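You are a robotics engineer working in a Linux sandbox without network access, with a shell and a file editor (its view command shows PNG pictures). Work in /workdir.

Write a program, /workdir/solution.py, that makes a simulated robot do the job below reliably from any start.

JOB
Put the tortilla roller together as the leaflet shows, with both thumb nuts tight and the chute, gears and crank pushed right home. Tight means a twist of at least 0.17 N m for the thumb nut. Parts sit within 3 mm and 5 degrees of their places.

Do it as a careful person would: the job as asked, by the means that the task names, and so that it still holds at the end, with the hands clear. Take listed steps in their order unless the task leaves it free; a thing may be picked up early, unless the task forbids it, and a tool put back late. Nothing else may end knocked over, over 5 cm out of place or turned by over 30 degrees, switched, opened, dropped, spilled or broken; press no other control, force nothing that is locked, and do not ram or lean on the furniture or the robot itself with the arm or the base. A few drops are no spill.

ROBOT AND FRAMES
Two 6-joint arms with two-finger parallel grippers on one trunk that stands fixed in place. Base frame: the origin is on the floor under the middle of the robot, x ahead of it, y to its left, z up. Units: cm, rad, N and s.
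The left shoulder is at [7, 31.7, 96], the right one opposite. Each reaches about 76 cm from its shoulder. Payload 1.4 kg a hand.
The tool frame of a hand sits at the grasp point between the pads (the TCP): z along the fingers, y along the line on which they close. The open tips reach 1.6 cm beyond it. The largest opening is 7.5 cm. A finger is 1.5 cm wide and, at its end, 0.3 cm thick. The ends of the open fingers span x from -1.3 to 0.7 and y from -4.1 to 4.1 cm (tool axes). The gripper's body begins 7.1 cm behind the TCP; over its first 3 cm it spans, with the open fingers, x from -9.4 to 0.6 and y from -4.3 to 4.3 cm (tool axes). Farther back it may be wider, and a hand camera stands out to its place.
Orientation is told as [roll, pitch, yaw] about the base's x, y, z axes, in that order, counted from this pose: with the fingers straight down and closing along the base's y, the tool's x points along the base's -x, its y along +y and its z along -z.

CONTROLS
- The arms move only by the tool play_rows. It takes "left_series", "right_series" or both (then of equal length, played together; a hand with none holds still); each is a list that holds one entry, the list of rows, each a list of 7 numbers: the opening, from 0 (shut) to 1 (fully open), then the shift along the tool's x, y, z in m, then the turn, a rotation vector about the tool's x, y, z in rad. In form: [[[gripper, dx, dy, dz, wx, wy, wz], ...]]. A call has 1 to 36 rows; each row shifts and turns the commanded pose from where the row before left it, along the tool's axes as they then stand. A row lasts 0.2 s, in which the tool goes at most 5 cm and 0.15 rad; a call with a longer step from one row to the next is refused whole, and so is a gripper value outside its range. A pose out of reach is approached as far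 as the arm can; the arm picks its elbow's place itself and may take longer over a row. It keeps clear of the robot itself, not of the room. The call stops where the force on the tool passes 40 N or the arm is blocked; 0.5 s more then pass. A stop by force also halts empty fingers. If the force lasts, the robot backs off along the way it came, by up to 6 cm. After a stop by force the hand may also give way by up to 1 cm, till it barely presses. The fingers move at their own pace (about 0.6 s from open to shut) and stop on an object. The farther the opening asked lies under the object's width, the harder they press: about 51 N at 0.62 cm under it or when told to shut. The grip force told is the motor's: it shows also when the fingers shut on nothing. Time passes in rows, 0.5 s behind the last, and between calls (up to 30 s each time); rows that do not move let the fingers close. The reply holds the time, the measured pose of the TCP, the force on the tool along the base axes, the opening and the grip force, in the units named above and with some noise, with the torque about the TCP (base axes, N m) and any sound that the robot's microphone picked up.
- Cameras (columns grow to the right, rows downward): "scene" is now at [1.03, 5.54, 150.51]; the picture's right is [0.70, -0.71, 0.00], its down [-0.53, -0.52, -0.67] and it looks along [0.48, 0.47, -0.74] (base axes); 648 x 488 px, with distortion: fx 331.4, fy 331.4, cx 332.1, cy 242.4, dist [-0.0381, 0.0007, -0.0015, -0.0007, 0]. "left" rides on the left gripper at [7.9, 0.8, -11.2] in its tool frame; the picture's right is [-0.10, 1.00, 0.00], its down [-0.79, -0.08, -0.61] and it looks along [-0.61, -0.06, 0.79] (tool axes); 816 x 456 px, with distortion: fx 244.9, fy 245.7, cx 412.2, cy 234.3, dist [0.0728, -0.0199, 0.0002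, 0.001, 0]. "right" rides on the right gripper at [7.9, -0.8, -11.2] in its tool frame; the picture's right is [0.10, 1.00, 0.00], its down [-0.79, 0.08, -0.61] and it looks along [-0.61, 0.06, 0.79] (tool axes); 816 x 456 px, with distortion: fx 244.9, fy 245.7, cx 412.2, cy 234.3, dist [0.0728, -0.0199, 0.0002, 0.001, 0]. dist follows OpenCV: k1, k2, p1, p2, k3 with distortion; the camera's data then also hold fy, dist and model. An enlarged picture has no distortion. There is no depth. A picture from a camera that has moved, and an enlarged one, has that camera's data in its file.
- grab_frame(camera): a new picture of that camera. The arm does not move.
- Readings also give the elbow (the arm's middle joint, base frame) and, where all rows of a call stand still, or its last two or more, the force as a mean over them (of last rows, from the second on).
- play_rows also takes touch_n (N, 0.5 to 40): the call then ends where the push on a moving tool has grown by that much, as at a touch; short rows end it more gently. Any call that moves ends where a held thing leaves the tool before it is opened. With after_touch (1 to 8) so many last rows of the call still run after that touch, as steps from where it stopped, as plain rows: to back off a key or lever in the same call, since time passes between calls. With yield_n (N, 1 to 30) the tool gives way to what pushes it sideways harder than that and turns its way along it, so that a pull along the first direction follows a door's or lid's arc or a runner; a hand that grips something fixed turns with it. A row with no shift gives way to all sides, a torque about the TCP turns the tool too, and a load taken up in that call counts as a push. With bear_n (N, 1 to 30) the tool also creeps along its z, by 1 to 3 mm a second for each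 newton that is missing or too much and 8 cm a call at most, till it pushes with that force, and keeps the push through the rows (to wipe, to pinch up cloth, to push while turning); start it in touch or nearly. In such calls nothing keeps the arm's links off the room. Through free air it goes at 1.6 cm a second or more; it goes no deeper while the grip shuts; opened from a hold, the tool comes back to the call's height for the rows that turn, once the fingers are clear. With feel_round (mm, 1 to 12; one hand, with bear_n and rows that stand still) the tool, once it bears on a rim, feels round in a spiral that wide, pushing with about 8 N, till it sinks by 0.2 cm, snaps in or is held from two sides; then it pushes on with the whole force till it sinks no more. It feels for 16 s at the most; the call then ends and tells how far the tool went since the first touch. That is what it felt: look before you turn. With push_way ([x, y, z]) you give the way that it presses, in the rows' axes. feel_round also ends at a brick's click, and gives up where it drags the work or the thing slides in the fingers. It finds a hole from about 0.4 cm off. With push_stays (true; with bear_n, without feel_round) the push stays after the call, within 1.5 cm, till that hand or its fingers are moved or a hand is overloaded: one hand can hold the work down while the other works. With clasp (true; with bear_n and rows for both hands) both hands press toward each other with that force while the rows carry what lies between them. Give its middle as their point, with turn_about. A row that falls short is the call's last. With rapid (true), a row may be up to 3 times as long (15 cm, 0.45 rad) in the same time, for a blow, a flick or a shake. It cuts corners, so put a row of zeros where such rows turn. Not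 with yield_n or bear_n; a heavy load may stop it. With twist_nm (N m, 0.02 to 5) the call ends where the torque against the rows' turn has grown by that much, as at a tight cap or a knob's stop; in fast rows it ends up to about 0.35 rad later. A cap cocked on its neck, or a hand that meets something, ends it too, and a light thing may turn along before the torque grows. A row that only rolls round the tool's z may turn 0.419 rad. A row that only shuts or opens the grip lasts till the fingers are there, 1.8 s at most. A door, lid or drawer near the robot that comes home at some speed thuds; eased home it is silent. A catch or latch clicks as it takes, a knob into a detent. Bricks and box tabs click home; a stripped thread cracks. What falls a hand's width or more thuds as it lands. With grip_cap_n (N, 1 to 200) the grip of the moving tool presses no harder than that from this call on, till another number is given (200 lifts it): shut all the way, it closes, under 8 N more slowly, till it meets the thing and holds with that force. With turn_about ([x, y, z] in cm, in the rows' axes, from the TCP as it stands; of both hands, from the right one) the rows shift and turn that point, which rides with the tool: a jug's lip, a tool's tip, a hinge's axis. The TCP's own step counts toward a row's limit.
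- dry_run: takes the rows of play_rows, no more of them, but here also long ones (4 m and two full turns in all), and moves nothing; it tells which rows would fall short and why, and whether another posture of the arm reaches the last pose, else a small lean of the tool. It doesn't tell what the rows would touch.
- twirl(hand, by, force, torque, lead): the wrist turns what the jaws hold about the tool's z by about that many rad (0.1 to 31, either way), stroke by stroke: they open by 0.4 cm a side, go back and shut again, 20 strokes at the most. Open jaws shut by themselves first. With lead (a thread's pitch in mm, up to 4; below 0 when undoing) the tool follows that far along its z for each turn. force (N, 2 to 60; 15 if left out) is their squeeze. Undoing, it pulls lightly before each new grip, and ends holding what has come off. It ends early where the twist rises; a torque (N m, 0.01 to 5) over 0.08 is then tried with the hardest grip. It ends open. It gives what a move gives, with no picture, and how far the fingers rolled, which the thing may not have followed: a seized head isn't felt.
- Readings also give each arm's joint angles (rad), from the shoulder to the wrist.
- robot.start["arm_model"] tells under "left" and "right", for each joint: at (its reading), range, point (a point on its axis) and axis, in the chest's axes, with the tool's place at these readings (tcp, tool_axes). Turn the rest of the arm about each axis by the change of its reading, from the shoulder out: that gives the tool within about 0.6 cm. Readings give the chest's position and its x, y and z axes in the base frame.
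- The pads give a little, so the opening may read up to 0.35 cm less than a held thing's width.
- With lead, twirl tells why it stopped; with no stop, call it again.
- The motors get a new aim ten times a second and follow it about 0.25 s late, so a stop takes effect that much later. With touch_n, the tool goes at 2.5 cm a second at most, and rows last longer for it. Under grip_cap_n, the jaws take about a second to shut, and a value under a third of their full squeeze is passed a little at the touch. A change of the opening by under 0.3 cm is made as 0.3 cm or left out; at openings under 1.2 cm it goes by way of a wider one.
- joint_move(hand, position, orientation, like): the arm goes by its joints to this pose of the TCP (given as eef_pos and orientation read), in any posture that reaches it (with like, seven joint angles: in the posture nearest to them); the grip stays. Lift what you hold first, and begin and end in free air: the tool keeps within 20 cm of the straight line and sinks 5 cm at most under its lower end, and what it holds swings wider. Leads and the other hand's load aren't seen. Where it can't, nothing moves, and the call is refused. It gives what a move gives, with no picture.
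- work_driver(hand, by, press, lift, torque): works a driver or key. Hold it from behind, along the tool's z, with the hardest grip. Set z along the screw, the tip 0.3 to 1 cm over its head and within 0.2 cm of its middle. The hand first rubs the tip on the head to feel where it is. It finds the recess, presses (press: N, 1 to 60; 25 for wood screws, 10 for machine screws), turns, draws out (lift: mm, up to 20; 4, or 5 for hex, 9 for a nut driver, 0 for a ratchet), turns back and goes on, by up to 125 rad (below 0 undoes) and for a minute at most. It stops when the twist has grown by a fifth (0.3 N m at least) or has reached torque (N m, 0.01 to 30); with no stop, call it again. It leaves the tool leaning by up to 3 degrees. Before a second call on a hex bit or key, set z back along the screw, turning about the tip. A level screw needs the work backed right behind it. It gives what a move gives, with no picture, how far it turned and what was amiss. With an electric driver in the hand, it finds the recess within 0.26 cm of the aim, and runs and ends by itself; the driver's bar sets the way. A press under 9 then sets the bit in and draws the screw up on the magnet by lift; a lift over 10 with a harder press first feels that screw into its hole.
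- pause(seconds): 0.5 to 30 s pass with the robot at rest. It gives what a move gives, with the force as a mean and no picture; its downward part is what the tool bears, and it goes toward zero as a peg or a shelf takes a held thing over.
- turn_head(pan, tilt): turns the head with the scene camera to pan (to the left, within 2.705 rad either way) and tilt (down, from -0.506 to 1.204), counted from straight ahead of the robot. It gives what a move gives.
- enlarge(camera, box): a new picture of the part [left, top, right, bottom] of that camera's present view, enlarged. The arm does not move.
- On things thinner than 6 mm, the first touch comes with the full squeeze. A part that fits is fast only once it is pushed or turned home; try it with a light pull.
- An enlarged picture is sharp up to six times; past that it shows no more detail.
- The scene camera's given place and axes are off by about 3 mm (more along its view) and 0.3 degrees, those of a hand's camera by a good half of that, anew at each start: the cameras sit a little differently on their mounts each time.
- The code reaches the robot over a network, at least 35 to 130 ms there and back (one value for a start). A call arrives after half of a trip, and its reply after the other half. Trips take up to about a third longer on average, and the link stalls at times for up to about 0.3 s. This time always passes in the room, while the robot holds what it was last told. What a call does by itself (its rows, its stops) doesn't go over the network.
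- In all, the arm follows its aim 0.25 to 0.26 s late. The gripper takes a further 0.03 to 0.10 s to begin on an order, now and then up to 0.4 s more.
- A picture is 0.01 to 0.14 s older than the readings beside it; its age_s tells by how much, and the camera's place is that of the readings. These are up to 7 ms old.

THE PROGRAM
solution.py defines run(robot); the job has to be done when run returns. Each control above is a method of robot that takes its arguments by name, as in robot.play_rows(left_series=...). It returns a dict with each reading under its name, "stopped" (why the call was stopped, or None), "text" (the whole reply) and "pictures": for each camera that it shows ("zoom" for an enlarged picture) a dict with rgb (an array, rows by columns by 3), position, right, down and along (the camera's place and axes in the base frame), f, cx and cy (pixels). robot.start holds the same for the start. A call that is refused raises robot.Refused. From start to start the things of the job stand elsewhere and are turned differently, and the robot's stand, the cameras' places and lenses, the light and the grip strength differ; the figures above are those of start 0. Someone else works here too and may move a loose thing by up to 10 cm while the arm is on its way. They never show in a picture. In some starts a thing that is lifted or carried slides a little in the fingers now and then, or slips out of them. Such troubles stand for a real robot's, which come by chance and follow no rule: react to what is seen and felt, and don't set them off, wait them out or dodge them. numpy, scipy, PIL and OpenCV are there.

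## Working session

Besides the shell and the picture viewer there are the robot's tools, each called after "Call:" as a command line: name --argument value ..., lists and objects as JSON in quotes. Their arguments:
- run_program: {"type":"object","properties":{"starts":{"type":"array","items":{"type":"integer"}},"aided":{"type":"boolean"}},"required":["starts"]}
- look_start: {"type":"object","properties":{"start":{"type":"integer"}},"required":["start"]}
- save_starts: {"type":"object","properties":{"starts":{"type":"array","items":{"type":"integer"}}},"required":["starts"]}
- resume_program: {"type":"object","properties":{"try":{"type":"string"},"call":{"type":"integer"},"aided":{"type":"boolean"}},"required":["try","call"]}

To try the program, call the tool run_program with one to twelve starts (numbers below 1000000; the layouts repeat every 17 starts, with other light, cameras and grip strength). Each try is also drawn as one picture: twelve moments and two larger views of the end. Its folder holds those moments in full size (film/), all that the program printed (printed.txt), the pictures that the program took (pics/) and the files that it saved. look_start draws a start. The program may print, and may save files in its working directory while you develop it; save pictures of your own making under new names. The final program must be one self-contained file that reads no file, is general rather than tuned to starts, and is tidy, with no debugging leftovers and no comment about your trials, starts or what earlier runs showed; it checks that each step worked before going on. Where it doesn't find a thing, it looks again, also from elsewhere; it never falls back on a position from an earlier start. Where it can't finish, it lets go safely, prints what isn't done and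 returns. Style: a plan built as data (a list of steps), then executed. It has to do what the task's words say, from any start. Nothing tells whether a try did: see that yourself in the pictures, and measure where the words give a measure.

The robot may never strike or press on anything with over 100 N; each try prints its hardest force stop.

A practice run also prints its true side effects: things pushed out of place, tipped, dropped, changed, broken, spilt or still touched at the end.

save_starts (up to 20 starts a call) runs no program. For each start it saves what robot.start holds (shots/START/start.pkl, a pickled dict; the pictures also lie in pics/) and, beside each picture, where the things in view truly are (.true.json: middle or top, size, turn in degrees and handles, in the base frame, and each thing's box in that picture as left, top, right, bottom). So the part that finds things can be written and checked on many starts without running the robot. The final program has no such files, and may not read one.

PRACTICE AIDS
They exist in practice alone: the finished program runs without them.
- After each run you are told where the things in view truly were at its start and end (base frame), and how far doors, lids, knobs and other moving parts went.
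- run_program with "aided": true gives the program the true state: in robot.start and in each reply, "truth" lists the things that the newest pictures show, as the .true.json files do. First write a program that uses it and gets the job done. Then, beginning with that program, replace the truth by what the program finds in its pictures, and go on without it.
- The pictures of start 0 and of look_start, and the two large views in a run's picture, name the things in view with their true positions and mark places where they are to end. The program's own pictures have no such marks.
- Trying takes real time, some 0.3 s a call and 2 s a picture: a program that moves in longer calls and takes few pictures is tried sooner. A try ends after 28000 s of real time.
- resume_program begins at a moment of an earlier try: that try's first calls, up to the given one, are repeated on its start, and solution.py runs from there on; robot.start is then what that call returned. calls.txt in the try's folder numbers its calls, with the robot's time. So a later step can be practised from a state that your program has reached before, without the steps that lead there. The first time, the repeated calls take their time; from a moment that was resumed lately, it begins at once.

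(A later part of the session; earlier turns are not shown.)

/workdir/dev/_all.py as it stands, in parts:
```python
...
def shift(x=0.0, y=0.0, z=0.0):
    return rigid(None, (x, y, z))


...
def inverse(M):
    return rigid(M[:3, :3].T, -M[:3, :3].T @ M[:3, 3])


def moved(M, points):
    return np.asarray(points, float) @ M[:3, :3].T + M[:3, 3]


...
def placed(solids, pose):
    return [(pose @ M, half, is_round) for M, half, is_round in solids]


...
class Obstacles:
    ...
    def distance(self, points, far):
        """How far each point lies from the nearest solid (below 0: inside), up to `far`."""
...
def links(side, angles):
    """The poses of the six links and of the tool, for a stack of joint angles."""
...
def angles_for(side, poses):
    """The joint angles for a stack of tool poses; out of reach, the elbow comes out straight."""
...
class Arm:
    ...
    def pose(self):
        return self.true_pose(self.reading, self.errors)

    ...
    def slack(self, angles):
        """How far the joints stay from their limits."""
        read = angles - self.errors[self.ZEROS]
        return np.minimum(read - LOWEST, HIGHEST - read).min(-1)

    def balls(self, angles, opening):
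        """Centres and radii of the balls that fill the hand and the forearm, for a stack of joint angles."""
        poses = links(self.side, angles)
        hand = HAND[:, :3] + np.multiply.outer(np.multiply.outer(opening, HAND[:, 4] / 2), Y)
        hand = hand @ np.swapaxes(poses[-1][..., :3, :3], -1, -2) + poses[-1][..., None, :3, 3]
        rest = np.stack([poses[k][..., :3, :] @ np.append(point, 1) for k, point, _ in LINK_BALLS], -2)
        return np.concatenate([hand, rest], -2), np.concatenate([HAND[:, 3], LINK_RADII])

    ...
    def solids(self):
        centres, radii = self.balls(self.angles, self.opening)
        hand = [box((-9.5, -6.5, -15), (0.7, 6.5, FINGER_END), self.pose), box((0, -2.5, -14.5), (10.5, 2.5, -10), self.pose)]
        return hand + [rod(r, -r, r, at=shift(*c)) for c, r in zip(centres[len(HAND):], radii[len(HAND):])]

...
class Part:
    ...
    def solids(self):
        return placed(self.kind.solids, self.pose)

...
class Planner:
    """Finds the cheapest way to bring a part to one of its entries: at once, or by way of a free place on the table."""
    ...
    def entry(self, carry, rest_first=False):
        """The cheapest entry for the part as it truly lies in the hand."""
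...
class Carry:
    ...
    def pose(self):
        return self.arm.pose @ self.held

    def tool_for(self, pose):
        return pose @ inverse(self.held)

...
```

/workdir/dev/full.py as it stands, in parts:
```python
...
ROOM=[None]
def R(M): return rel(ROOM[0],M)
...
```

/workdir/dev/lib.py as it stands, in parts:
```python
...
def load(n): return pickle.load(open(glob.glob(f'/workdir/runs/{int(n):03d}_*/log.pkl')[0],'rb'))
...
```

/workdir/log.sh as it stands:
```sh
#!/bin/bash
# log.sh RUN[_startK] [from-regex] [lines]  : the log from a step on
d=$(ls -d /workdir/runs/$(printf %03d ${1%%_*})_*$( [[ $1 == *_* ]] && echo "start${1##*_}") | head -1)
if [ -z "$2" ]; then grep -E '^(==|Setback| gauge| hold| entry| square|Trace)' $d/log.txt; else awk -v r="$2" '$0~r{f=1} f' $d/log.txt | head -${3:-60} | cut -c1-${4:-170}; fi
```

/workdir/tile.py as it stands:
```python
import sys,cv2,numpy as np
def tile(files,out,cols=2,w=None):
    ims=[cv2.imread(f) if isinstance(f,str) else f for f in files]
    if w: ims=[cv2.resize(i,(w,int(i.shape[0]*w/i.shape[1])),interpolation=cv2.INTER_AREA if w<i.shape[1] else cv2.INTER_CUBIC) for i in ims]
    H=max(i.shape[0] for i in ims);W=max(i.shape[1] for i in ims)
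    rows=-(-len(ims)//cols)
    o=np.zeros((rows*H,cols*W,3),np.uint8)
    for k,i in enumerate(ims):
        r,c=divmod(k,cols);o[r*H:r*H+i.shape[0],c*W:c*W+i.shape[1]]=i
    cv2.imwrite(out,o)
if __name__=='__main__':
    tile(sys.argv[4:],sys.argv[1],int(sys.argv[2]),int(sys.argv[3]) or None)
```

Call:
run_program --starts '[0,3,5,6,9,11,12,13]'

```text
start 0: the program ran to its end; ended at 240 s after 125 calls; force stops 1, the hardest at 40 N; side effects: none; picture: runs/042_start0/film.png
truly, at the start (base frame, cm): tortilla chute middle [56.9, 28.0, 76.9], turned -2.0 degrees; plain roller middle [34.5, 63.0, 76.0], turned -49.0 degrees; forming roller middle [15.4, 55.9, 76.8], turned -50.0 degrees; bearing bar middle [42.0, 15.5, 75.0], turned 128.0 degrees; bearing bar middle [36.5, 24.8, 75.0], turned -122.0 degrees; roller gear middle [4.3, 59.4, 76.8], turned -58.0 degrees; roller gear middle [10.9, 49.5, 76.8], turned -111.0 degrees; roller crank middle [48.9, 10.8, 75.1], turned -66.0 degrees; dough hopper middle [74.9, 17.6, 77.9], turned -40.0 degrees; thumb nut middle [32.4, 48.1, 74.8], turned 31.0 degrees; thumb nut middle [25.5, 29.7, 74.8], turned -120.0 degrees; drying board middle [15.1, 55.9, 74.7], turned -50.0 degrees
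truly, at the end (base frame, cm): tortilla chute middle [38.9, 35.9, 78.1], turned -45.0 degrees; plain roller middle [34.5, 63.0, 76.0], turned -49.0 degrees; forming roller middle [15.4, 55.9, 76.8], turned -50.0 degrees; bearing bar middle [42.0, 15.5, 75.0], turned 128.0 degrees; bearing bar middle [36.5, 24.8, 75.0], turned -122.0 degrees; roller gear middle [4.3, 59.4, 76.8], turned -58.0 degrees; roller gear middle [10.9, 49.5, 76.8], turned -111.0 degrees; roller crank middle [48.9, 10.8, 75.1], turned -66.0 degrees; dough hopper middle [74.9, 17.6, 77.9], turned -40.0 degrees; thumb nut middle [32.4, 48.1, 74.8], turned 31.0 degrees; thumb nut middle [25.5, 29.7, 74.8], turned -120.0 degrees; drying board middle [15.1, 55.9, 74.7], turned -50.0 degrees; tortilla roller leaflet middle [67.7, 53.6, 87.3], turned -51.0 degrees
Setback at "set the chute on the base": the hand met something on its way to the chute.
Setback at "set the chute on the base": the right arm finds no free way.
Setback at "set the chute on the base": the right arm finds no free way.
Setback at "set the chute on the base": the right arm finds no free way.
Traceback (most recent call last):
== end (call 125, t=240, real 423)
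undone 17

start 3: the program ran to its end; ended at 1916 s after 1210 calls; force stops 0; side effects: none; picture: runs/042_start3/film.png
truly, at the start (base frame, cm): tortilla chute middle [56.3, -21.6, 76.9], turned -89.0 degrees; plain roller middle [52.9, 30.1, 76.8], turned -83.0 degrees; forming roller middle [45.8, 28.7, 76.8], turned -83.0 degrees; bearing bar middle [40.6, 8.6, 75.0], turned -54.0 degrees; bearing bar middle [40.0, -21.2, 75.0], turned -73.0 degrees; roller gear middle [30.3, 35.6, 74.8], turned 23.0 degrees; roller gear middle [39.4, 22.6, 76.8], turned 160.0 degrees; roller crank middle [41.5, -35.9, 75.1], turned -75.0 degrees; dough hopper middle [73.1, -33.2, 77.9], turned 78.0 degrees; thumb nut middle [37.2, 1.0, 74.8], turned -127.0 degrees; thumb nut middle [39.3, -3.6, 74.8], turned 91.0 degrees; drying board middle [45.6, 28.8, 74.7], turned -83.0 degrees
truly, at the end (base frame, cm): tortilla chute middle [53.4, -1.9, 78.1], turned -90.0 degrees; plain roller middle [56.6, -1.8, 83.5], turned -90.0 degrees; forming roller middle [52.4, -2.2, 83.5], turned -90.0 degrees; bearing bar middle [54.5, 5.8, 85.2], turned -90.0 degrees; bearing bar middle [54.5, -9.8, 85.2], turned -91.0 degrees; roller gear middle [52.4, 7.5, 83.4], turned 90.0 degrees; roller gear middle [56.6, 7.5, 83.4], turned -90.0 degrees; roller crank middle [39.3, -23.0, 75.1], turned -30.0 degrees; dough hopper middle [73.1, -33.2, 77.9], turned 78.0 degrees; thumb nut middle [54.5, 5.8, 87.0], turned -179.0 degrees; thumb nut middle [54.5, -9.8, 87.0], turned 79.0 degrees; drying board middle [45.6, 28.8, 74.7], turned -83.0 degrees; tortilla roller leaflet middle [78.3, 11.1, 87.3], turned -86.0 degrees
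Setback at "tighten the right thumb nut": the nut is not tight.
Setback at "put a gear on the plain roller": the gear has slipped.
Setback at "put the crank on the forming roller": the crank does not go in.
Setback at "put the crank on the forming roller": the crank does not go in.
Setback at "put the crank on the forming roller": the crank does not go in.
Setback at "put the crank on the forming roller": the crank does not go in.
== end (call 1207, t=1913, real 2745)
undone 3

start 5: the program ran to its end; ended at 167 s after 95 calls; force stops 0; side effects: none; picture: runs/042_start5/film.png
truly, at the start (base frame, cm): tortilla chute middle [55.2, -9.3, 76.9], turned -94.0 degrees; plain roller middle [66.0, 24.9, 76.0], turned -129.0 degrees; forming roller middle [51.2, 35.3, 76.8], turned -90.0 degrees; bearing bar middle [35.1, 3.1, 75.0], turned -5.0 degrees; bearing bar middle [41.8, 15.0, 75.1], turned -89.0 degrees; roller gear middle [43.8, 39.0, 76.8], turned -90.0 degrees; roller gear middle [43.4, 34.8, 76.8], turned 19.0 degrees; roller crank middle [37.7, -11.2, 75.1], turned -60.0 degrees; dough hopper middle [56.7, -30.6, 77.9], turned 86.0 degrees; thumb nut middle [36.9, 28.2, 74.8], turned 66.0 degrees; thumb nut middle [49.5, 20.2, 74.8], turned 58.0 degrees; drying board middle [51.0, 35.5, 74.7], turned -90.0 degrees
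truly, at the end (base frame, cm): tortilla chute middle [48.1, 7.9, 78.1], turned -90.0 degrees; plain roller middle [66.0, 24.9, 76.0], turned -129.0 degrees; forming roller middle [51.2, 35.3, 76.8], turned -90.0 degrees; bearing bar middle [35.1, 3.1, 75.0], turned -5.0 degrees; bearing bar middle [34.6, 17.1, 75.0], turned -30.0 degrees; roller gear middle [43.8, 39.0, 76.8], turned -90.0 degrees; roller gear middle [43.4, 34.8, 76.8], turned 19.0 degrees; roller crank middle [37.7, -11.2, 75.1], turned -60.0 degrees; dough hopper middle [56.7, -30.6, 77.9], turned 86.0 degrees; thumb nut middle [36.9, 28.2, 74.8], turned 66.0 degrees; thumb nut middle [49.5, 20.2, 74.8], turned 58.0 degrees
Setback at "push the chute home": no hand can push the chute.
Setback at "push the chute home": no hand can push the chute.
Setback at "push the chute home": no hand can push the chute.
Setback at "push the chute home": no hand can push the chute.
== end (call 93, t=119, real 341)
undone 16

start 6: the program ran to its end; ended at 344 s after 170 calls; force stops 0; side effects: tr nut0 on the floor; tr chute on the floor; picture: runs/042_start6/film.png
truly, at the start (base frame, cm): tortilla chute middle [57.4, -18.9, 76.9], turned 64.0 degrees; plain roller middle [66.6, 30.7, 76.8], turned -87.0 degrees; forming roller middle [59.4, 29.8, 76.8], turned -87.0 degrees; bearing bar middle [36.7, -9.7, 75.0], turned -93.0 degrees; bearing bar middle [38.0, 20.9, 75.0], turned 53.0 degrees; roller gear middle [51.8, 33.1, 76.8], turned -87.0 degrees; roller gear middle [52.2, 26.2, 76.8], turned -87.0 degrees; roller crank middle [38.8, -19.1, 75.1], turned -97.0 degrees; dough hopper middle [41.9, -37.2, 77.9], turned -180.0 degrees; thumb nut middle [37.0, 2.7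, 74.8], turned 35.0 degrees; thumb nut middle [36.0, -5.2, 74.8], turned -46.0 degrees; drying board middle [59.2, 30.0, 74.7], turned -87.0 degrees
truly, at the end (base frame, cm): tortilla chute middle [22.4, 9.1, 5.4], turned 110.0 degrees; plain roller middle [66.6, 30.7, 76.8], turned -87.0 degrees; forming roller middle [59.4, 29.8, 76.8], turned -87.0 degrees; bearing bar middle [36.7, -9.7, 75.0], turned -93.0 degrees; bearing bar middle [38.0, 20.9, 75.0], turned 53.0 degrees; roller gear middle [51.8, 33.1, 76.8], turned -87.0 degrees; roller gear middle [52.2, 26.2, 76.8], turned -87.0 degrees; roller crank middle [38.8, -19.1, 75.1], turned -97.0 degrees; dough hopper middle [41.9, -37.2, 77.9], turned -180.0 degrees; thumb nut middle [40.6, 35.7, 1.2], turned -153.0 degrees; thumb nut middle [36.0, -5.2, 74.8], turned -46.0 degrees
Setback at "set the chute on the base": the chute is not where it was.
Setback at "set the chute on the base": no chute is to be seen.
Setback at "set the chute on the base": no chute is to be seen.
Setback at "set the chute on the base": no chute is to be seen.
== end (call 167, t=338, real 602)
undone 17

start 9: the program ran to its end; ended at 827 s after 518 calls; force stops 0; side effects: none; picture: runs/042_start9/film.png
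truly, at the start (base frame, cm): tortilla chute middle [62.7, -9.8, 76.9], turned -173.0 degrees; plain roller middle [56.3, 40.9, 76.8], turned -89.0 degrees; forming roller middle [49.6, 34.6, 76.8], turned -88.0 degrees; bearing bar middle [37.8, 2.6, 75.0], turned 57.0 degrees; bearing bar middle [36.1, -23.7, 75.0], turned -48.0 degrees; roller gear middle [34.9, 45.1, 76.0], turned 76.0 degrees; roller gear middle [42.3, 31.1, 76.8], turned -88.0 degrees; roller crank middle [37.2, -14.0, 75.1], turned -74.0 degrees; dough hopper middle [61.6, -28.9, 77.9], turned 106.0 degrees; thumb nut middle [39.0, 19.8, 74.8], turned 134.0 degrees; thumb nut middle [40.7, 12.3, 74.8], turned 152.0 degrees; drying board middle [49.4, 34.8, 74.7], turned -88.0 degrees
truly, at the end (base frame, cm): tortilla chute middle [53.4, 8.1, 78.1], turned -90.0 degrees; plain roller middle [56.6, 8.2, 83.5], turned -90.0 degrees; forming roller middle [52.4, 7.8, 83.5], turned -90.0 degrees; bearing bar middle [54.5, 15.8, 85.2], turned 90.0 degrees; bearing bar middle [54.5, 0.2, 85.2], turned -90.0 degrees; roller gear middle [34.9, 45.1, 76.0], turned 76.0 degrees; roller gear middle [42.3, 31.1, 76.9], turned -88.0 degrees; roller crank middle [37.2, -14.0, 75.1], turned -74.0 degrees; dough hopper middle [61.6, -28.9, 77.9], turned 106.0 degrees; thumb nut middle [54.5, 15.8, 87.0], turned 154.0 degrees; thumb nut middle [34.8, 19.9, 74.8], turned -160.0 degrees; drying board middle [49.4, 34.8, 74.7], turned -88.0 degrees
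Setback at "set the chute on the base": the right arm was stopped: stopped in row 5 (right hand): the held thing left the tool; the commanded pose is now the measured one.
Setback at "lay the forming roller in the front slots": the left arm was stopped: stopped in row 5 (left hand): the held thing left the tool; the commanded pose is now the measured one.
Setback at "tighten the left thumb nut": the nut is not tight.
Setback at "tighten the left thumb nut": the nut is not tight.
Setback at "tighten the left thumb nut": the nut is not tight.
Setback at "tighten the left thumb nut": the nut is not tight.
== end (call 516, t=826, real 1115)
undone 10

start 11: the program ran to its end; ended at 338 s after 166 calls; force stops 0; side effects: tr chute on the floor; picture: runs/042_start11/film.png
truly, at the start (base frame, cm): tortilla chute middle [60.9, -9.0, 76.9], turned 85.0 degrees; plain roller middle [58.6, 39.5, 76.8], turned -82.0 degrees; forming roller middle [51.5, 38.1, 76.8], turned -82.0 degrees; bearing bar middle [46.8, -7.8, 75.0], turned -100.0 degrees; bearing bar middle [36.7, -2.5, 75.0], turned -33.0 degrees; roller gear middle [44.3, 36.1, 76.8], turned -55.0 degrees; roller gear middle [44.1, 30.1, 76.8], turned 170.0 degrees; roller crank middle [43.5, -23.8, 75.1], turned -62.0 degrees; dough hopper middle [63.1, -27.0, 77.9], turned 62.0 degrees; thumb nut middle [45.2, 22.0, 74.8], turned -28.0 degrees; thumb nut middle [36.6, 18.5, 74.8], turned 60.0 degrees; drying board middle [51.2, 38.3, 74.7], turned -82.0 degrees
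truly, at the end (base frame, cm): tortilla chute middle [36.8, -16.3, 1.2], turned 107.0 degrees; plain roller middle [58.6, 39.5, 76.8], turned -82.0 degrees; forming roller middle [51.5, 38.1, 76.8], turned -82.0 degrees; bearing bar middle [46.8, -7.8, 75.0], turned -100.0 degrees; bearing bar middle [31.7, -2.5, 75.0], turned 137.0 degrees; roller gear middle [44.3, 36.1, 76.8], turned -55.0 degrees; roller gear middle [44.1, 30.1, 76.8], turned 170.0 degrees; roller crank middle [43.5, -23.8, 75.1], turned -62.0 degrees; dough hopper middle [63.1, -27.0, 77.9], turned 62.0 degrees; thumb nut middle [45.2, 22.0, 74.8], turned -28.0 degrees; thumb nut middle [36.6, 18.5, 74.8], turned 60.0 degrees; drying board middle [51.2, 38.3, 74.7], turned -82.0 degrees
Setback at "set the chute on the base": the chute is not where it was.
Setback at "set the chute on the base": no chute is to be seen.
Setback at "set the chute on the base": no chute is to be seen.
Setback at "set the chute on the base": no chute is to be seen.
== end (call 163, t=332, real 540)
undone 17

start 12: the program ran to its end; ended at 101 s after 56 calls; force stops 0; side effects: tr chute is still touched; picture: runs/042_start12/film.png
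truly, at the start (base frame, cm): tortilla chute middle [64.8, -1.2, 76.9], turned 89.0 degrees; plain roller middle [58.9, 48.5, 76.8], turned -90.0 degrees; forming roller middle [51.7, 47.9, 76.8], turned -90.0 degrees; bearing bar middle [55.4, 29.5, 75.0], turned 95.0 degrees; bearing bar middle [47.3, -1.8, 75.0], turned -66.0 degrees; roller gear middle [44.3, 51.6, 76.8], turned -90.0 degrees; roller gear middle [38.9, 27.9, 76.1], turned -15.0 degrees; roller crank middle [41.5, -14.5, 75.1], turned -100.0 degrees; dough hopper middle [60.3, -18.0, 77.9], turned 174.0 degrees; thumb nut middle [40.7, 20.3, 74.8], turned 138.0 degrees; thumb nut middle [38.2, 11.9, 74.8], turned -59.0 degrees; drying board middle [51.5, 48.1, 74.7], turned -90.0 degrees
truly, at the end (base frame, cm): tortilla chute middle [57.1, -2.7, 77.7], turned 59.0 degrees; plain roller middle [58.9, 48.5, 76.8], turned -90.0 degrees; forming roller middle [51.7, 47.9, 76.8], turned -90.0 degrees; bearing bar middle [55.4, 29.5, 75.0], turned 95.0 degrees; bearing bar middle [47.3, -1.8, 75.0], turned -66.0 degrees; roller gear middle [44.3, 51.6, 76.8], turned -90.0 degrees; roller gear middle [38.9, 27.9, 76.1], turned -15.0 degrees; roller crank middle [41.5, -14.5, 75.1], turned -100.0 degrees; dough hopper middle [60.3, -18.0, 77.9], turned 174.0 degrees; thumb nut middle [40.7, 20.3, 74.8], turned 138.0 degrees; thumb nut middle [38.2, 11.9, 74.8], turned -59.0 degrees; tortilla roller leaflet middle [87.5, 14.5, 87.3], turned -94.0 degrees
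Setback at "set the chute on the base": the left arm finds no free way.
Setback at "set the chute on the base": the left arm finds no free way.
Setback at "set the chute on the base": the left arm finds no free way.
Setback at "set the chute on the base": the left arm finds no free way.
Traceback (most recent call last):
== end (call 56, t=101, real 224)
undone 17

start 13: the program ran to its end; ended at 2804 s after 2603 calls; force stops 0; side effects: tr nut0 is still touched; tr nut1 is still touched; picture: runs/042_start13/film.png
truly, at the start (base frame, cm): tortilla chute middle [69.0, -22.0, 76.9], turned -105.0 degrees; plain roller middle [70.7, 15.9, 76.0], turned -99.0 degrees; forming roller middle [53.2, 23.5, 76.8], turned -90.0 degrees; bearing bar middle [52.0, -14.7, 75.0], turned -99.0 degrees; bearing bar middle [40.8, 4.0, 75.0], turned 175.0 degrees; roller gear middle [45.7, 27.2, 76.8], turned -90.0 degrees; roller gear middle [37.2, 19.1, 76.0], turned 43.0 degrees; roller crank middle [47.6, -27.6, 75.1], turned -58.0 degrees; dough hopper middle [63.1, -39.6, 77.9], turned -178.0 degrees; thumb nut middle [35.3, -4.7, 74.8], turned 74.0 degrees; thumb nut middle [38.5, -21.3, 74.8], turned 177.0 degrees; drying board middle [52.9, 23.7, 74.7], turned -90.0 degrees
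truly, at the end (base frame, cm): tortilla chute middle [53.4, -2.0, 78.1], turned -90.0 degrees; plain roller middle [56.6, -1.6, 83.5], turned -90.0 degrees; forming roller middle [52.4, -2.3, 83.5], turned -90.0 degrees; bearing bar middle [54.5, -9.8, 85.2], turned -90.0 degrees; bearing bar middle [54.5, 5.9, 85.2], turned 90.0 degrees; roller gear middle [45.7, 27.2, 76.8], turned -90.0 degrees; roller gear middle [37.2, 19.1, 76.0], turned 43.0 degrees; roller crank middle [47.6, -27.6, 75.1], turned -58.0 degrees; dough hopper middle [63.1, -39.6, 77.9], turned -178.0 degrees; thumb nut middle [54.5, 5.8, 87.6], turned 171.0 degrees; thumb nut middle [54.5, 5.8, 89.2], turned -118.0 degrees; drying board middle [52.9, 23.7, 74.7], turned -90.0 degrees; tortilla roller leaflet middle [84.1, 9.4, 87.3], turned -86.0 degrees
Setback at "put a bearing bar on the right wall": the bar has slipped.
Setback at "start a thumb nut on the left stud": the nut does not go in.
Setback at "start a thumb nut on the left stud": the nut does not go in.
Setback at "start a thumb nut on the left stud": the nut does not go in.
Setback at "tighten the left thumb nut": the nut is not on its stud.
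Setback at "start a thumb nut on the left stud": the nut can be brought nowhere with this grip.
Traceback (most recent call last):
== end (call 2603, t=2804, real 5083)
undone 11
```

```bash
cd /workdir; for k in 6 11; do ./log.sh 42_$k "set the chute" 40 | grep -v 'fit#' | head -14; echo; done; ./log.sh 42_12 "set the chute" 30 | grep -v 'fit#' | head -14; echo;  ./log.sh 42_0 "set the chute" 60 | grep -v 'fit#' | head -24; echo; ./log.sh 42_9 "clear the way" 100 220| grep -v 'fit#' | head -24
```

```text
== set the chute on the base (call 31, t=57, real 115)
 hold chute right cost=10.9 w=0.3 p=[28.   0.4  4.4] z=[ 0.15  0.31 -0.94] y=[-0.9   0.44  0.  ]
 hold chute right cost=11.1 w=0.3 p=[28.2  0.4  4.4] z=[ 0.16  0.32 -0.93] y=[-0.9   0.44 -0.01]
  grip 0.27
 entry final=False cost=0.7 p=[ -3.6 -13.4   4.4] z=[-0.34 -0.01 -0.94] y=[ 0.01 -1.    0.  ]
  led [ -3.14 -20.01   0.05] [ -0.2   0.4 -89.9] f=[-1.7 -3.   0.6]
  let go [ -3.14 -20.01   0.05] [ -0.2   0.4 -89.9]
 hold chute left cost=1.6 w=0.3 p=[ -7.7 -13.4   3.3] z=[ 0.5  -0.   -0.87] y=[0. 1. 0.]
   NOTE 45 ['heard: thud, thud, thud']
Setback at "set the chute on the base": the chute is not where it was.
== set the chute on the base AFTER SETBACK (call 48, t=92, real 167)
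   ends 0.04
   ends 0.49
   ends 0.05

== set the chute on the base (call 31, t=58, real 123)
 hold chute right cost=11.1 w=0.3 p=[23.5  6.1  4.3] z=[ 0.04  0.5  -0.86] y=[-1.    0.09  0.  ]
 hold chute right cost=11.3 w=0.3 p=[23.5  6.1  4.3] z=[ 0.05  0.51 -0.86] y=[-1.   0.1  0. ]
  grip 0.25
 entry final=False cost=0.7 p=[  2.6 -13.4   4.3] z=[-0.5  -0.   -0.87] y=[-0.01 -1.    0.01]
  led [  2.92 -19.98   0.13] [ -0.2   0.4 -89.6] f=[ 0.8 -0.8  0.9]
  let go [  2.92 -19.98   0.13] [ -0.2   0.4 -89.6]
 hold chute left cost=1.6 w=0.3 p=[ -1.7 -13.4   3.3] z=[ 0.5  -0.   -0.87] y=[0. 1. 0.]
   NOTE 46 ['heard: thud, thud']
Setback at "set the chute on the base": the chute is not where it was.
== set the chute on the base AFTER SETBACK (call 49, t=95, real 178)
   ends 0.02
   ends 0.47
   ends 0.06

== set the chute on the base (call 31, t=59, real 122)
 hold chute right cost=31.0 w=0.3 p=[25.7  5.1  4. ] z=[ 0.02  0.77 -0.64] y=[-1.    0.02 -0.  ]
 hold chute right cost=31.2 w=0.3 p=[25.6  5.4  3.8] z=[ 0.    0.77 -0.64] y=[-1.    0.01  0.01]
  grip 0.24
 entry final=False cost=0.7 p=[26.9 -5.1  4. ] z=[ 0.39  0.65 -0.64] y=[-0.86  0.52 -0.  ]
  led [21.01 -1.86  0.27] [  0.3  -0.1 149.9] f=[-0.4 -0.7 -0.4]
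  let go [21.01 -1.86  0.27] [  0.3  -0.1 149.9]
 hold chute left cost=11.6 w=0.3 p=[26.8 -5.1  4.1] z=[ 0.32  0.56 -0.77] y=[-0.87  0.5   0.  ]
 hold chute left cost=11.9 w=0.3 p=[26.5 -5.3  4.1] z=[ 0.34  0.56 -0.76] y=[-0.86  0.52 -0.  ]
  grip 0.24
 entry final=False cost=0.7 p=[  9.4 -26.5   4.1] z=[ 0.65  0.01 -0.76] y=[-0.01  1.    0.01]
Setback at "set the chute on the base": the left arm finds no free way.
== set the chute on the base AFTER SETBACK (call 56, t=101, real 188)
 entry final=False cost=0.7 p=[  9.4 -26.5   4.1] z=[ 0.65  0.01 -0.76] y=[-0.01  1.    0.01]

== set the chute on the base (call 39, t=76, real 144)
 hold chute left cost=11.2 w=0.3 p=[15.6 -6.   4. ] z=[-0.12  0.13 -0.99] y=[-0.73 -0.69  0.  ]
 hold chute left cost=11.8 w=0.3 p=[15.5 -5.9  3.5] z=[-0.09  0.15 -0.98] y=[-0.74 -0.68 -0.03]
   call47 left {} p=[50.74, 25.69, 78.48] f=[0.5, -3.2, 12.3] tq=[1.06, 0.42, 0.08] o=1.49 g=0.1 stopped in row 2 (left hand): the force on the tool passed its limit a 
Setback at "set the chute on the base": the hand met something on its way to the chute.
== set the chute on the base AFTER SETBACK (call 48, t=95, real 165)
   ends 0.00
   ends 0.54
 hold chute left cost=11.3 w=0.3 p=[14.5 -4.9  4.5] z=[-0.12  0.12 -0.99] y=[ 0.73  0.69 -0.  ]
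 hold chute left cost=11.4 w=0.3 p=[14.6 -4.9  4.7] z=[-0.12  0.12 -0.99] y=[ 0.72  0.69 -0.  ]
  grip 0.23
 entry final=False cost=0.7 p=[ 32.4 -21.1   4.5] z=[ 0.02  0.17 -0.98] y=[ 1.   -0.    0.02]
  led [ 39.   -19.89   0.23] [ 0.4  0.2 -0. ] f=[-3.   2.   2.2]
  let go [ 39.   -19.89   0.23] [ 0.4  0.2 -0. ]
 hold chute right cost=2.0 w=0.3 p=[ 45.6 -25.    3. ] z=[ 0.    0.77 -0.64] y=[-1. -0.  0.]
 hold chute right cost=2.2 w=0.3 p=[ 46.1 -24.6   2.8] z=[-0.01  0.76 -0.65] y=[-1.   -0.01  0.  ]
  grip 0.25
 entry final=True cost=0.0 p=[  6.5 -11.6   4.2] z=[-0.    0.76 -0.65] y=[-1.    0.    0.01]
  at [  0.24 -15.18   2.78] [-0.4 -0.9  0.4] True
  at [  0.06 -15.11   2.78] [-0.4 -0.1  0. ] True
  at [ -0.01 -14.64   2.9 ] [-0.3  0.1 -0.1] True
  at [  0.08 -13.39   2.92] [ 0.3  0.1 -0.1] True
  led [-0.   -6.46  2.67] [-0.6  0.1 -0.1] f=[-4.8 -7.4  0.1]
  led [-0.12 -6.42  1.28] [ 0.  -0.1  0.2] f=[-1.5 -2.9 -0.8]

== clear the way for the chute (call 31, t=60, real 119)
 hold bar left cost=23.0 w=1.8 p=[  5.2 -17.1   2.5] z=[ 0.18  0.29 -0.94] y=[-0.84  0.54  0.  ]
 hold bar left cost=23.2 w=1.8 p=[  5.2 -17.1   2.5] z=[ 0.19  0.28 -0.94] y=[-0.84  0.54 -0.01]
  grip 1.72
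 entry final=False cost=0.7 p=[  8.8 -17.4   2.5] z=[ 0.18  0.29 -0.94] y=[-0.87  0.5  -0.01]
  led [  9.12 -17.07   0.05] [  0.   -0.3 -30.1] f=[0.4 0.7 0.1]
  let go [  9.12 -17.07   0.05] [  0.   -0.3 -30.1]
 hold nut left cost=23.3 w=2.3 p=[ -4.4 -13.7   2.2] z=[-0.  0. -1.] y=[0.26 0.97 0.  ]
 hold nut left cost=24.7 w=2.3 p=[ -4.6 -13.7   2.5] z=[ 0.01 -0.   -1.  ] y=[ 0.14  0.99 -0.  ]
  grip 2.28
 entry final=False cost=0.7 p=[-12.1 -20.1   2.2] z=[-0.01  0.01 -1.  ] y=[-0.65  0.76  0.01]
  led [-12.05 -19.98   0.12] [   0.3    0.4 -139.7] f=[ 1.3 -0.9  6.2]
  let go [-12.05 -19.98   0.12] [   0.3    0.4 -139.7]
== set the chute on the base (call 61, t=110, real 185)
 hold chute right cost=11.4 w=0.3 p=[15.   1.2  3.5] z=[-0.34 -0.04 -0.94] y=[-0.11  0.99 -0.  ]
 hold chute right cost=11.5 w=0.3 p=[15.   1.3  3.3] z=[-0.34 -0.03 -0.94] y=[-0.12  0.99  0.01]
  grip 0.27
 entry final=False cost=0.7 p=[21.1 -9.5  3.2] z=[-0.31 -0.17 -0.94] y=[-0.5   0.86  0.01]
   call73 right {} p=[47.76, -11.79, 79.54] f=[1.1, 0.8, -0.1] tq=[-0.04, 0.0, -0.04] o=0.0 g=45.3 stopped in row 5 (right hand): the held thing left the tool; the comma 
Setback at "set the chute on the base": the right arm was stopped: stopped in row 5 (right hand): the held thing left the tool; the commanded pose is now the measured one.
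== set the chute on the base AFTER SETBACK (call 73, t=132, real 220)
  let go [20.41  0.76  2.74] [  1.    0.3 -64.5]
   ends 0.10
   ends 0.44
```

```bash
cd /workdir; sed -n 36,50p runs/042_start6/calls.txt | cut -c1-250; ls runs/042_start6/film runs/042_start6/pics | head -70 | tr '\n' ' '; ./log.sh 42_6 "set the chute" 22 | cut -c1-150
```

```text
36 67.5 s play_rows
37 68.6 s play_rows
38 70.2 s play_rows
39 70.2 s enlarge
40 78.0 s play_rows
41 78.0 s enlarge
42 80.7 s play_rows
43 81.8 s play_rows
44 83.8 s play_rows
45 88.3 s play_rows
46 92.3 s play_rows
47 92.3 s enlarge
48 92.6 s enlarge
49 96.8 s play_rows
50 98.4 s play_rows
runs/042_start6/film: 00_0s.png 01_26s.png 02_47s.png 03_63s.png 04_84s.png 05_118s.png 06_147s.png 07_180s.png 08_227s.png 09_263s.png 10_319s.png 11_344s.png  runs/042_start6/pics: 000_left.json 000_left.png 000_right.json 000_right.png 000_scene.json 000_scene.png 002_scene.json 002_scene.png 006_zoom.json 006_zoom.png 007_zoom.json 007_zoom.png 008_zoom.json 008_zoom.png 009_zoom.json 009_zoom.png 010_zoom.json 010_zoom.png 011_zoom.json 011_zoom.png 012_zoom.json 012_zoom.png 013_zoom.json 013_zoom.png 014_zoom.json 014_zoom.png 017_zoom.json 017_zoom.png 020_zoom.json 020_zoom.png 022_zoom.json 022_zoom.png 025_zoom.json 025_zoom.png 027_zoom.json 027_zoom.png 030_zoom.json 030_zoom.png 032_zoom.json 032_zoom.png 035_zoom.json 035_zoom.png 037_zoom.json 037_zoom.png 040_zoom.json 040_zoom.png 042_zoom.json 042_zoom.png 047_zoom.json 047_zoom.png 050_zoom.json 050_zoom.png 058_zoom.json 058_zoom.png 059_zoom.json == set the chute on the base (call 31, t=57, real 115)
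 hold chute right cost=10.9 w=0.3 p=[28.   0.4  4.4] z=[ 0.15  0.31 -0.94] y=[-0.9   0.44  0.  ]
   fit#13 chute m=0.75 w=0.65 n=584 d=[ 0.07 -0.17 -0.08] [-0.7 -0.3 -0. ] 0.1s
 hold chute right cost=11.1 w=0.3 p=[28.2  0.4  4.4] z=[ 0.16  0.32 -0.93] y=[-0.9   0.44 -0.01]
   fit#14 chute m=0.74 w=0.63 n=590 d=[-0.05  0.01 -0.08] [-0.1  0.2  0. ] 0.1s
  grip 0.27
   fit#15 chute m=0.75 w=0.63 n=566 d=[-0.02  0.04 -0.04] [-0.2  0.1 -0.8] 0.1s
 entry final=False cost=0.7 p=[ -3.6 -13.4   4.4] z=[-0.34 -0.01 -0.94] y=[ 0.01 -1.    0.  ]
   fit#16 chute m=0.78 w=0.65 n=558 d=[ 0.01 -0.02 -0.18] [ 2.2 -0.5  0. ] 0.1s
  led [ -3.14 -20.01   0.05] [ -0.2   0.4 -89.9] f=[-1.7 -3.   0.6]
  let go [ -3.14 -20.01   0.05] [ -0.2   0.4 -89.9]
 hold chute left cost=1.6 w=0.3 p=[ -7.7 -13.4   3.3] z=[ 0.5  -0.   -0.87] y=[0. 1. 0.]
   NOTE 45 ['heard: thud, thud, thud']
   fit#17 frame m=0.72 w=0.68 n=628 d=[-0.17  0.   -0.11] [-0.6  0.5 -0.1] 0.1s
   fit#18 chute m=0.06 w=0.05 n=515 d=[-0.03 -0.37  0.35] [ 0.1  0.  -1.2] 0.1s
   fit#19 chute m=0.13 w=0.04 n=441 d=[ 3.72  0.97 -0.19] [ 0.2 -0.3 19.6] 0.1s
Setback at "set the chute on the base": the chute is not where it was.
== set the chute on the base AFTER SETBACK (call 48, t=92, real 167)
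   fit#20 frame m=0.80 w=0.77 n=983 d=[-0. -0. -0.] [ 0. -0.  0.] 0.1s
   ends 0.04
   ends 0.49
   ends 0.05
```

```bash
cd /workdir; python tile.py pics/v.png 2 620 runs/042_start6/film/04_84s.png runs/042_start6/fits/016.jpg runs/042_start6/fits/017.jpg runs/042_start6/map12.jpg; cat runs/042_start6/pics/042_zoom.json | head -c 600
```

```text
{"position": [43.77, -20.62, 87.61], "right": [0.3347, 0.9415, -0.04], "down": [0.4738, -0.1315, 0.8707], "along": [0.8146, -0.3104, -0.49], "f": 381.8, "cx": 192.3, "cy": 360.1, "age_s": 0.049}
```

View /workdir/pics/v.png

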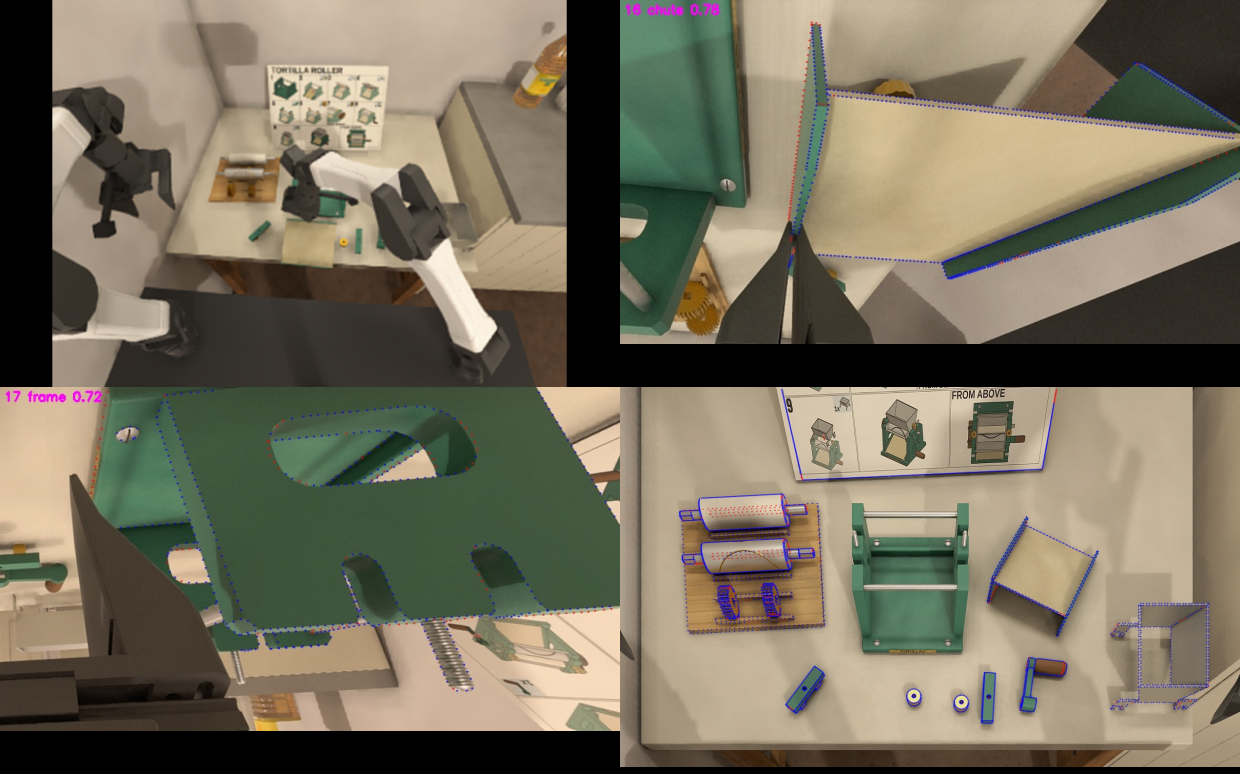

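```bash
cd /workdir; ./log.sh 42_0 "led .-0.12 -6.42" 30 | grep -v 'fit#' | head -12; ./log.sh 42_0 "set the chute" 14 250; sed -n 46,48p runs/042_start0/calls.txt; ls runs/042_start0/snap* runs/042_start12/snap* runs/042_start5/snap*; ./fits.sh 42_0 2 620 2>/dev/null; cat fits.sh
```

```text
  led [-0.12 -6.42  1.28] [ 0.  -0.1  0.2] f=[-1.5 -2.9 -0.8]
  at [ 0.09 -6.67  1.22] [-0.3  0.   0.1] True
  let go [ 0.09 -6.67  1.22] [-0.3  0.   0.1]
Setback at "set the chute on the base": the right arm finds no free way.
== set the chute on the base AFTER SETBACK (call 125, t=240, real 421)
Setback at "set the chute on the base": the right arm finds no free way.
== set the chute on the base AFTER SETBACK (call 125, t=240, real 422)
Setback at "set the chute on the base": the right arm finds no free way.
== end (call 125, t=240, real 423)
Traceback (most recent call last):
  File "/workdir/dev/full.py", line 65, in run
    snapshot(room,'end'); free_the_hands(room)
== set the chute on the base (call 39, t=76, real 144)
 hold chute left cost=11.2 w=0.3 p=[15.6 -6.   4. ] z=[-0.12  0.13 -0.99] y=[-0.73 -0.69  0.  ]
   fit#14 frame m=0.68 w=0.59 n=246 d=[-0.32 -0.05  0.12] [0.5 0.9 0.2] 0.1s
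   fit#15 chute m=0.82 w=0.72 n=499 d=[ 0.11  0.03 -0.26] [ 0.1 -2.  -0.7] 0.1s
 hold chute left cost=11.8 w=0.3 p=[15.5 -5.9  3.5] z=[-0.09  0.15 -0.98] y=[-0.74 -0.68 -0.03]
   fit#16 chute m=0.77 w=0.69 n=502 d=[ 0.01  0.07 -0.21] [ 0.  -1.4 -0.6] 0.1s
   call47 left {} p=[50.74, 25.69, 78.48] f=[0.5, -3.2, 12.3] tq=[1.06, 0.42, 0.08] o=1.49 g=0.1 stopped in row 2 (left hand): the force on the tool passed its limit a 
Setback at "set the chute on the base": the hand met something on its way to the chute.
== set the chute on the base AFTER SETBACK (call 48, t=95, real 165)
   fit#17 frame m=0.82 w=0.81 n=984 d=[-0.   -0.    0.01] [-0.  0. -0.] 0.1s
   ends 0.00
   ends 0.54
   fit#18 frame m=0.79 w=0.78 n=703 d=[ 0.    0.   -0.01] [0. 0. 0.] 0.1s
   fit#19 frame m=0.72 w=0.62 n=886 d=[-0.04 -0.14  0.08] [-0.5 -0.  -0. ] 0.1s
46 92.0 s play_rows
47 93.1 s play_rows
48 94.7 s play_rows
runs/042_start0/snap_0.0.pkl
runs/042_start0/snap_239.9.pkl
runs/042_start0/snap_30.8.pkl
runs/042_start0/snap_75.6.pkl
runs/042_start0/snap_8.0.pkl
runs/042_start0/snap_94.7.pkl
runs/042_start12/snap_0.0.pkl
runs/042_start12/snap_101.2.pkl
runs/042_start12/snap_59.2.pkl
runs/042_start12/snap_6.4.pkl
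runs/042_start5/snap_0.0.pkl
runs/042_start5/snap_119.0.pkl
runs/042_start5/snap_61.4.pkl
runs/042_start5/snap_8.2.pkl
runs/042_start5/snap_84.5.pkl
#!/bin/bash
# fits.sh RUN cols width idx...
d=$(ls -d /workdir/runs/$(printf %03d $1)_*); c=$2; w=$3; shift 3; f=""
for i in "$@"; do if [[ $i =~ ^[0-9]+$ ]]; then f="$f $d/fits/$(printf %03d $i).jpg"; else f="$f $d/$i"; fi; done
python /workdir/tile.py /workdir/pics/v.png $c $w $f
```

```bash
cd /workdir; cat > fits.sh <<'E'
#!/bin/bash
# fits.sh RUN[_K] cols width idx...
d=$(ls -d /workdir/runs/$(printf %03d $((10#${1%%_*})))_*$( [[ $1 == *_* ]] && echo "start${1##*_}") | head -1); c=$2; w=$3; shift 3; f=""
for i in "$@"; do if [[ $i =~ ^[0-9]+$ ]]; then f="$f $d/fits/$(printf %03d $i).jpg"; else f="$f $d/$i"; fi; done
python /workdir/tile.py /workdir/pics/v.png $c $w $f
E
cat > dev/off.py <<'E'
from full import *
def snapload(run,k,t):
    f=min(glob.glob(f'/workdir/runs/{run:03d}_start{k}/snap_*.pkl'),key=lambda f:abs(float(f.split('_')[-1][:-4])-t))
    room=pickle.load(open(f,'rb')); ROOM[0]=room; return room
def closest(room,arm,angles,opening,without=(),n=4,load=None):
    c,r=arm.balls(angles,opening); out=[]
    if load is not None: c=moved(links(arm.side,angles)[-1],load); r=np.zeros(len(c))
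    groups={'robot':ROBOT_SOLIDS,'worktop':placed(WORKTOP,room.frame),'frame':placed(FRAME_SOLIDS,room.frame),**{f'{p.kind.name}{i}':p.solids for i,p in enumerate(room.parts) if p.pose is not None and p not in without},**{o.name:o.solids() for o in room.arms if o is not arm}}
    for g,s in groups.items():
        d=Obstacles(s).distance(c,9.)-r; k=d.argmin(); out.append((round(d[k],2),g,k,(HAND[k,:4].round(1).tolist() if k<len(HAND) and load is None else ''),moved(inverse(room.frame),c[k]).round(1).tolist()))
    for o in sorted(out)[:n]: print('   ',o)
E
cd dev; cat > t20.py <<'E'
from off import *
room=snapload(42,0,239.9); a=room.arms[1]; print(a.angles,a.slack(a.angles),a.opening,a.asked,a.home); closest(room,a,a.angles,a.opening); print('home'); closest(room,a,a.home,a.opening)
print(room.arms[0].angles,room.arms[0].home)
room=snapload(42,12,101.2); a=room.arms[0]; c=room.carry; print(a.angles,a.slack(a.angles)); closest(room,a,a.angles,a.opening,[c.part]); load=moved(c.held,CHUTE.skin); closest(room,a,a.angles,a.opening,[c.part],load=load)
e=Planner(room,c.part).entry(c,True); q=angles_for(a.side,c.tool_for(e.poses[0])); print(q); closest(room,a,q,a.opening,[c.part]);closest(room,a,q,a.opening,[c.part],load=load)
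room=snapload(42,0,94.7); a=room.arms[0]; print('hit'); T=a.pose@shift(z=HOVER); print(R(T)); closest(room,a,angles_for(1,T),1.5)
E
python t20.py; cd ..; ./fits.sh 42_0 2 620 14 15 16 film/04*
```

```text
[1.096 1.125 1.014 0.131 0.225 0.212] 0.5769336476514744 0.9 1.0 [ 0.   -0.4   1.95  1.42  0.    0.  ]
    (np.float64(1.73), 'chute2', np.int64(2), [0.5, -0.2, 1.4, 0.1], [7.1, -12.7, 5.3])
    (np.float64(3.5), 'bar7', np.int64(110), '', [15.6, -51.8, 33.4])
    (np.float64(3.5), 'bar8', np.int64(110), '', [15.6, -51.8, 33.4])
    (np.float64(3.5), 'board1', np.int64(110), '', [15.6, -51.8, 33.4])
home
    (np.float64(3.5), 'bar7', np.int64(110), '', [17.4, -82.3, 46.3])
    (np.float64(3.5), 'bar8', np.int64(110), '', [17.4, -82.3, 46.3])
    (np.float64(3.5), 'board1', np.int64(110), '', [17.4, -82.3, 46.3])
    (np.float64(3.5), 'chute2', np.int64(110), '', [17.4, -82.3, 46.3])
[-0.297  0.225  1.285  1.121  0.005 -0.001] [-0.3   0.24  1.26  1.14  0.    0.  ]
[-0.686  1.094  1.025  0.33  -0.089 -0.109] 0.5976156136024091
    (np.float64(2.0), 'hopper3', np.int64(36), [-3.3, -0.7, -2.0, 0.5], [27.9, -5.0, 8.8])
    (np.float64(3.5), 'bar7', np.int64(110), '', [4.5, -34.1, 34.1])
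    (np.float64(3.5), 'bar8', np.int64(110), '', [4.5, -34.1, 34.1])
    (np.float64(3.5), 'board1', np.int64(110), '', [4.5, -34.1, 34.1])
    (np.float64(1.18), 'worktop', np.int64(629), '', [18.8, 7.1, 0.9])
    (np.float64(1.5), 'bar7', np.int64(531), '', [22.4, -12.1, 1.1])
    (np.float64(1.55), 'hopper3', np.int64(360), '', [27.6, -4.2, 2.7])
    (np.float64(2.73), 'frame', np.int64(771), '', [11.2, -5.2, 6.8])
 entry final=False cost=0.7 p=[  9.4 -26.5   4.1] z=[ 0.65  0.01 -0.76] y=[-0.01  1.    0.01]
[-0.467  0.295  2.293  0.18   0.611  0.98 ]
    (np.float64(3.5), 'bar7', np.int64(110), '', [-7.3, -45.1, 47.3])
    (np.float64(3.5), 'bar8', np.int64(110), '', [-7.3, -45.1, 47.3])
    (np.float64(3.5), 'board1', np.int64(110), '', [-7.3, -45.1, 47.3])
    (np.float64(3.5), 'crank6', np.int64(110), '', [-7.3, -45.1, 47.3])
    (np.float64(2.97), 'bar7', np.int64(629), '', [16.3, -13.3, 3.0])
    (np.float64(3.3), 'worktop', np.int64(626), '', [16.3, -13.6, 3.0])
    (np.float64(4.13), 'nut12', np.int64(491), '', [6.5, -26.4, 3.0])
    (np.float64(4.2), 'frame', np.int64(709), '', [6.5, -13.3, 3.0])
hit
[15.02 -6.03  2.47] [-158.8   69.6   12.2]
    (np.float64(-0.89), 'frame', np.int64(89), [-8.2, 3.2, -8.3, 1.6], [7.9, -3.6, 11.9])
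    (np.float64(-0.26), 'chute2', np.int64(0), [-0.5, -0.2, 1.4, 0.1], [15.2, -4.9, 1.2])
    (np.float64(1.11), 'worktop', np.int64(3), [0.5, 0.2, 1.4, 0.1], [14.5, -6.7, 1.0])
    (np.float64(3.5), 'bar7', np.int64(110), '', [-2.9, -19.8, 40.2])
```

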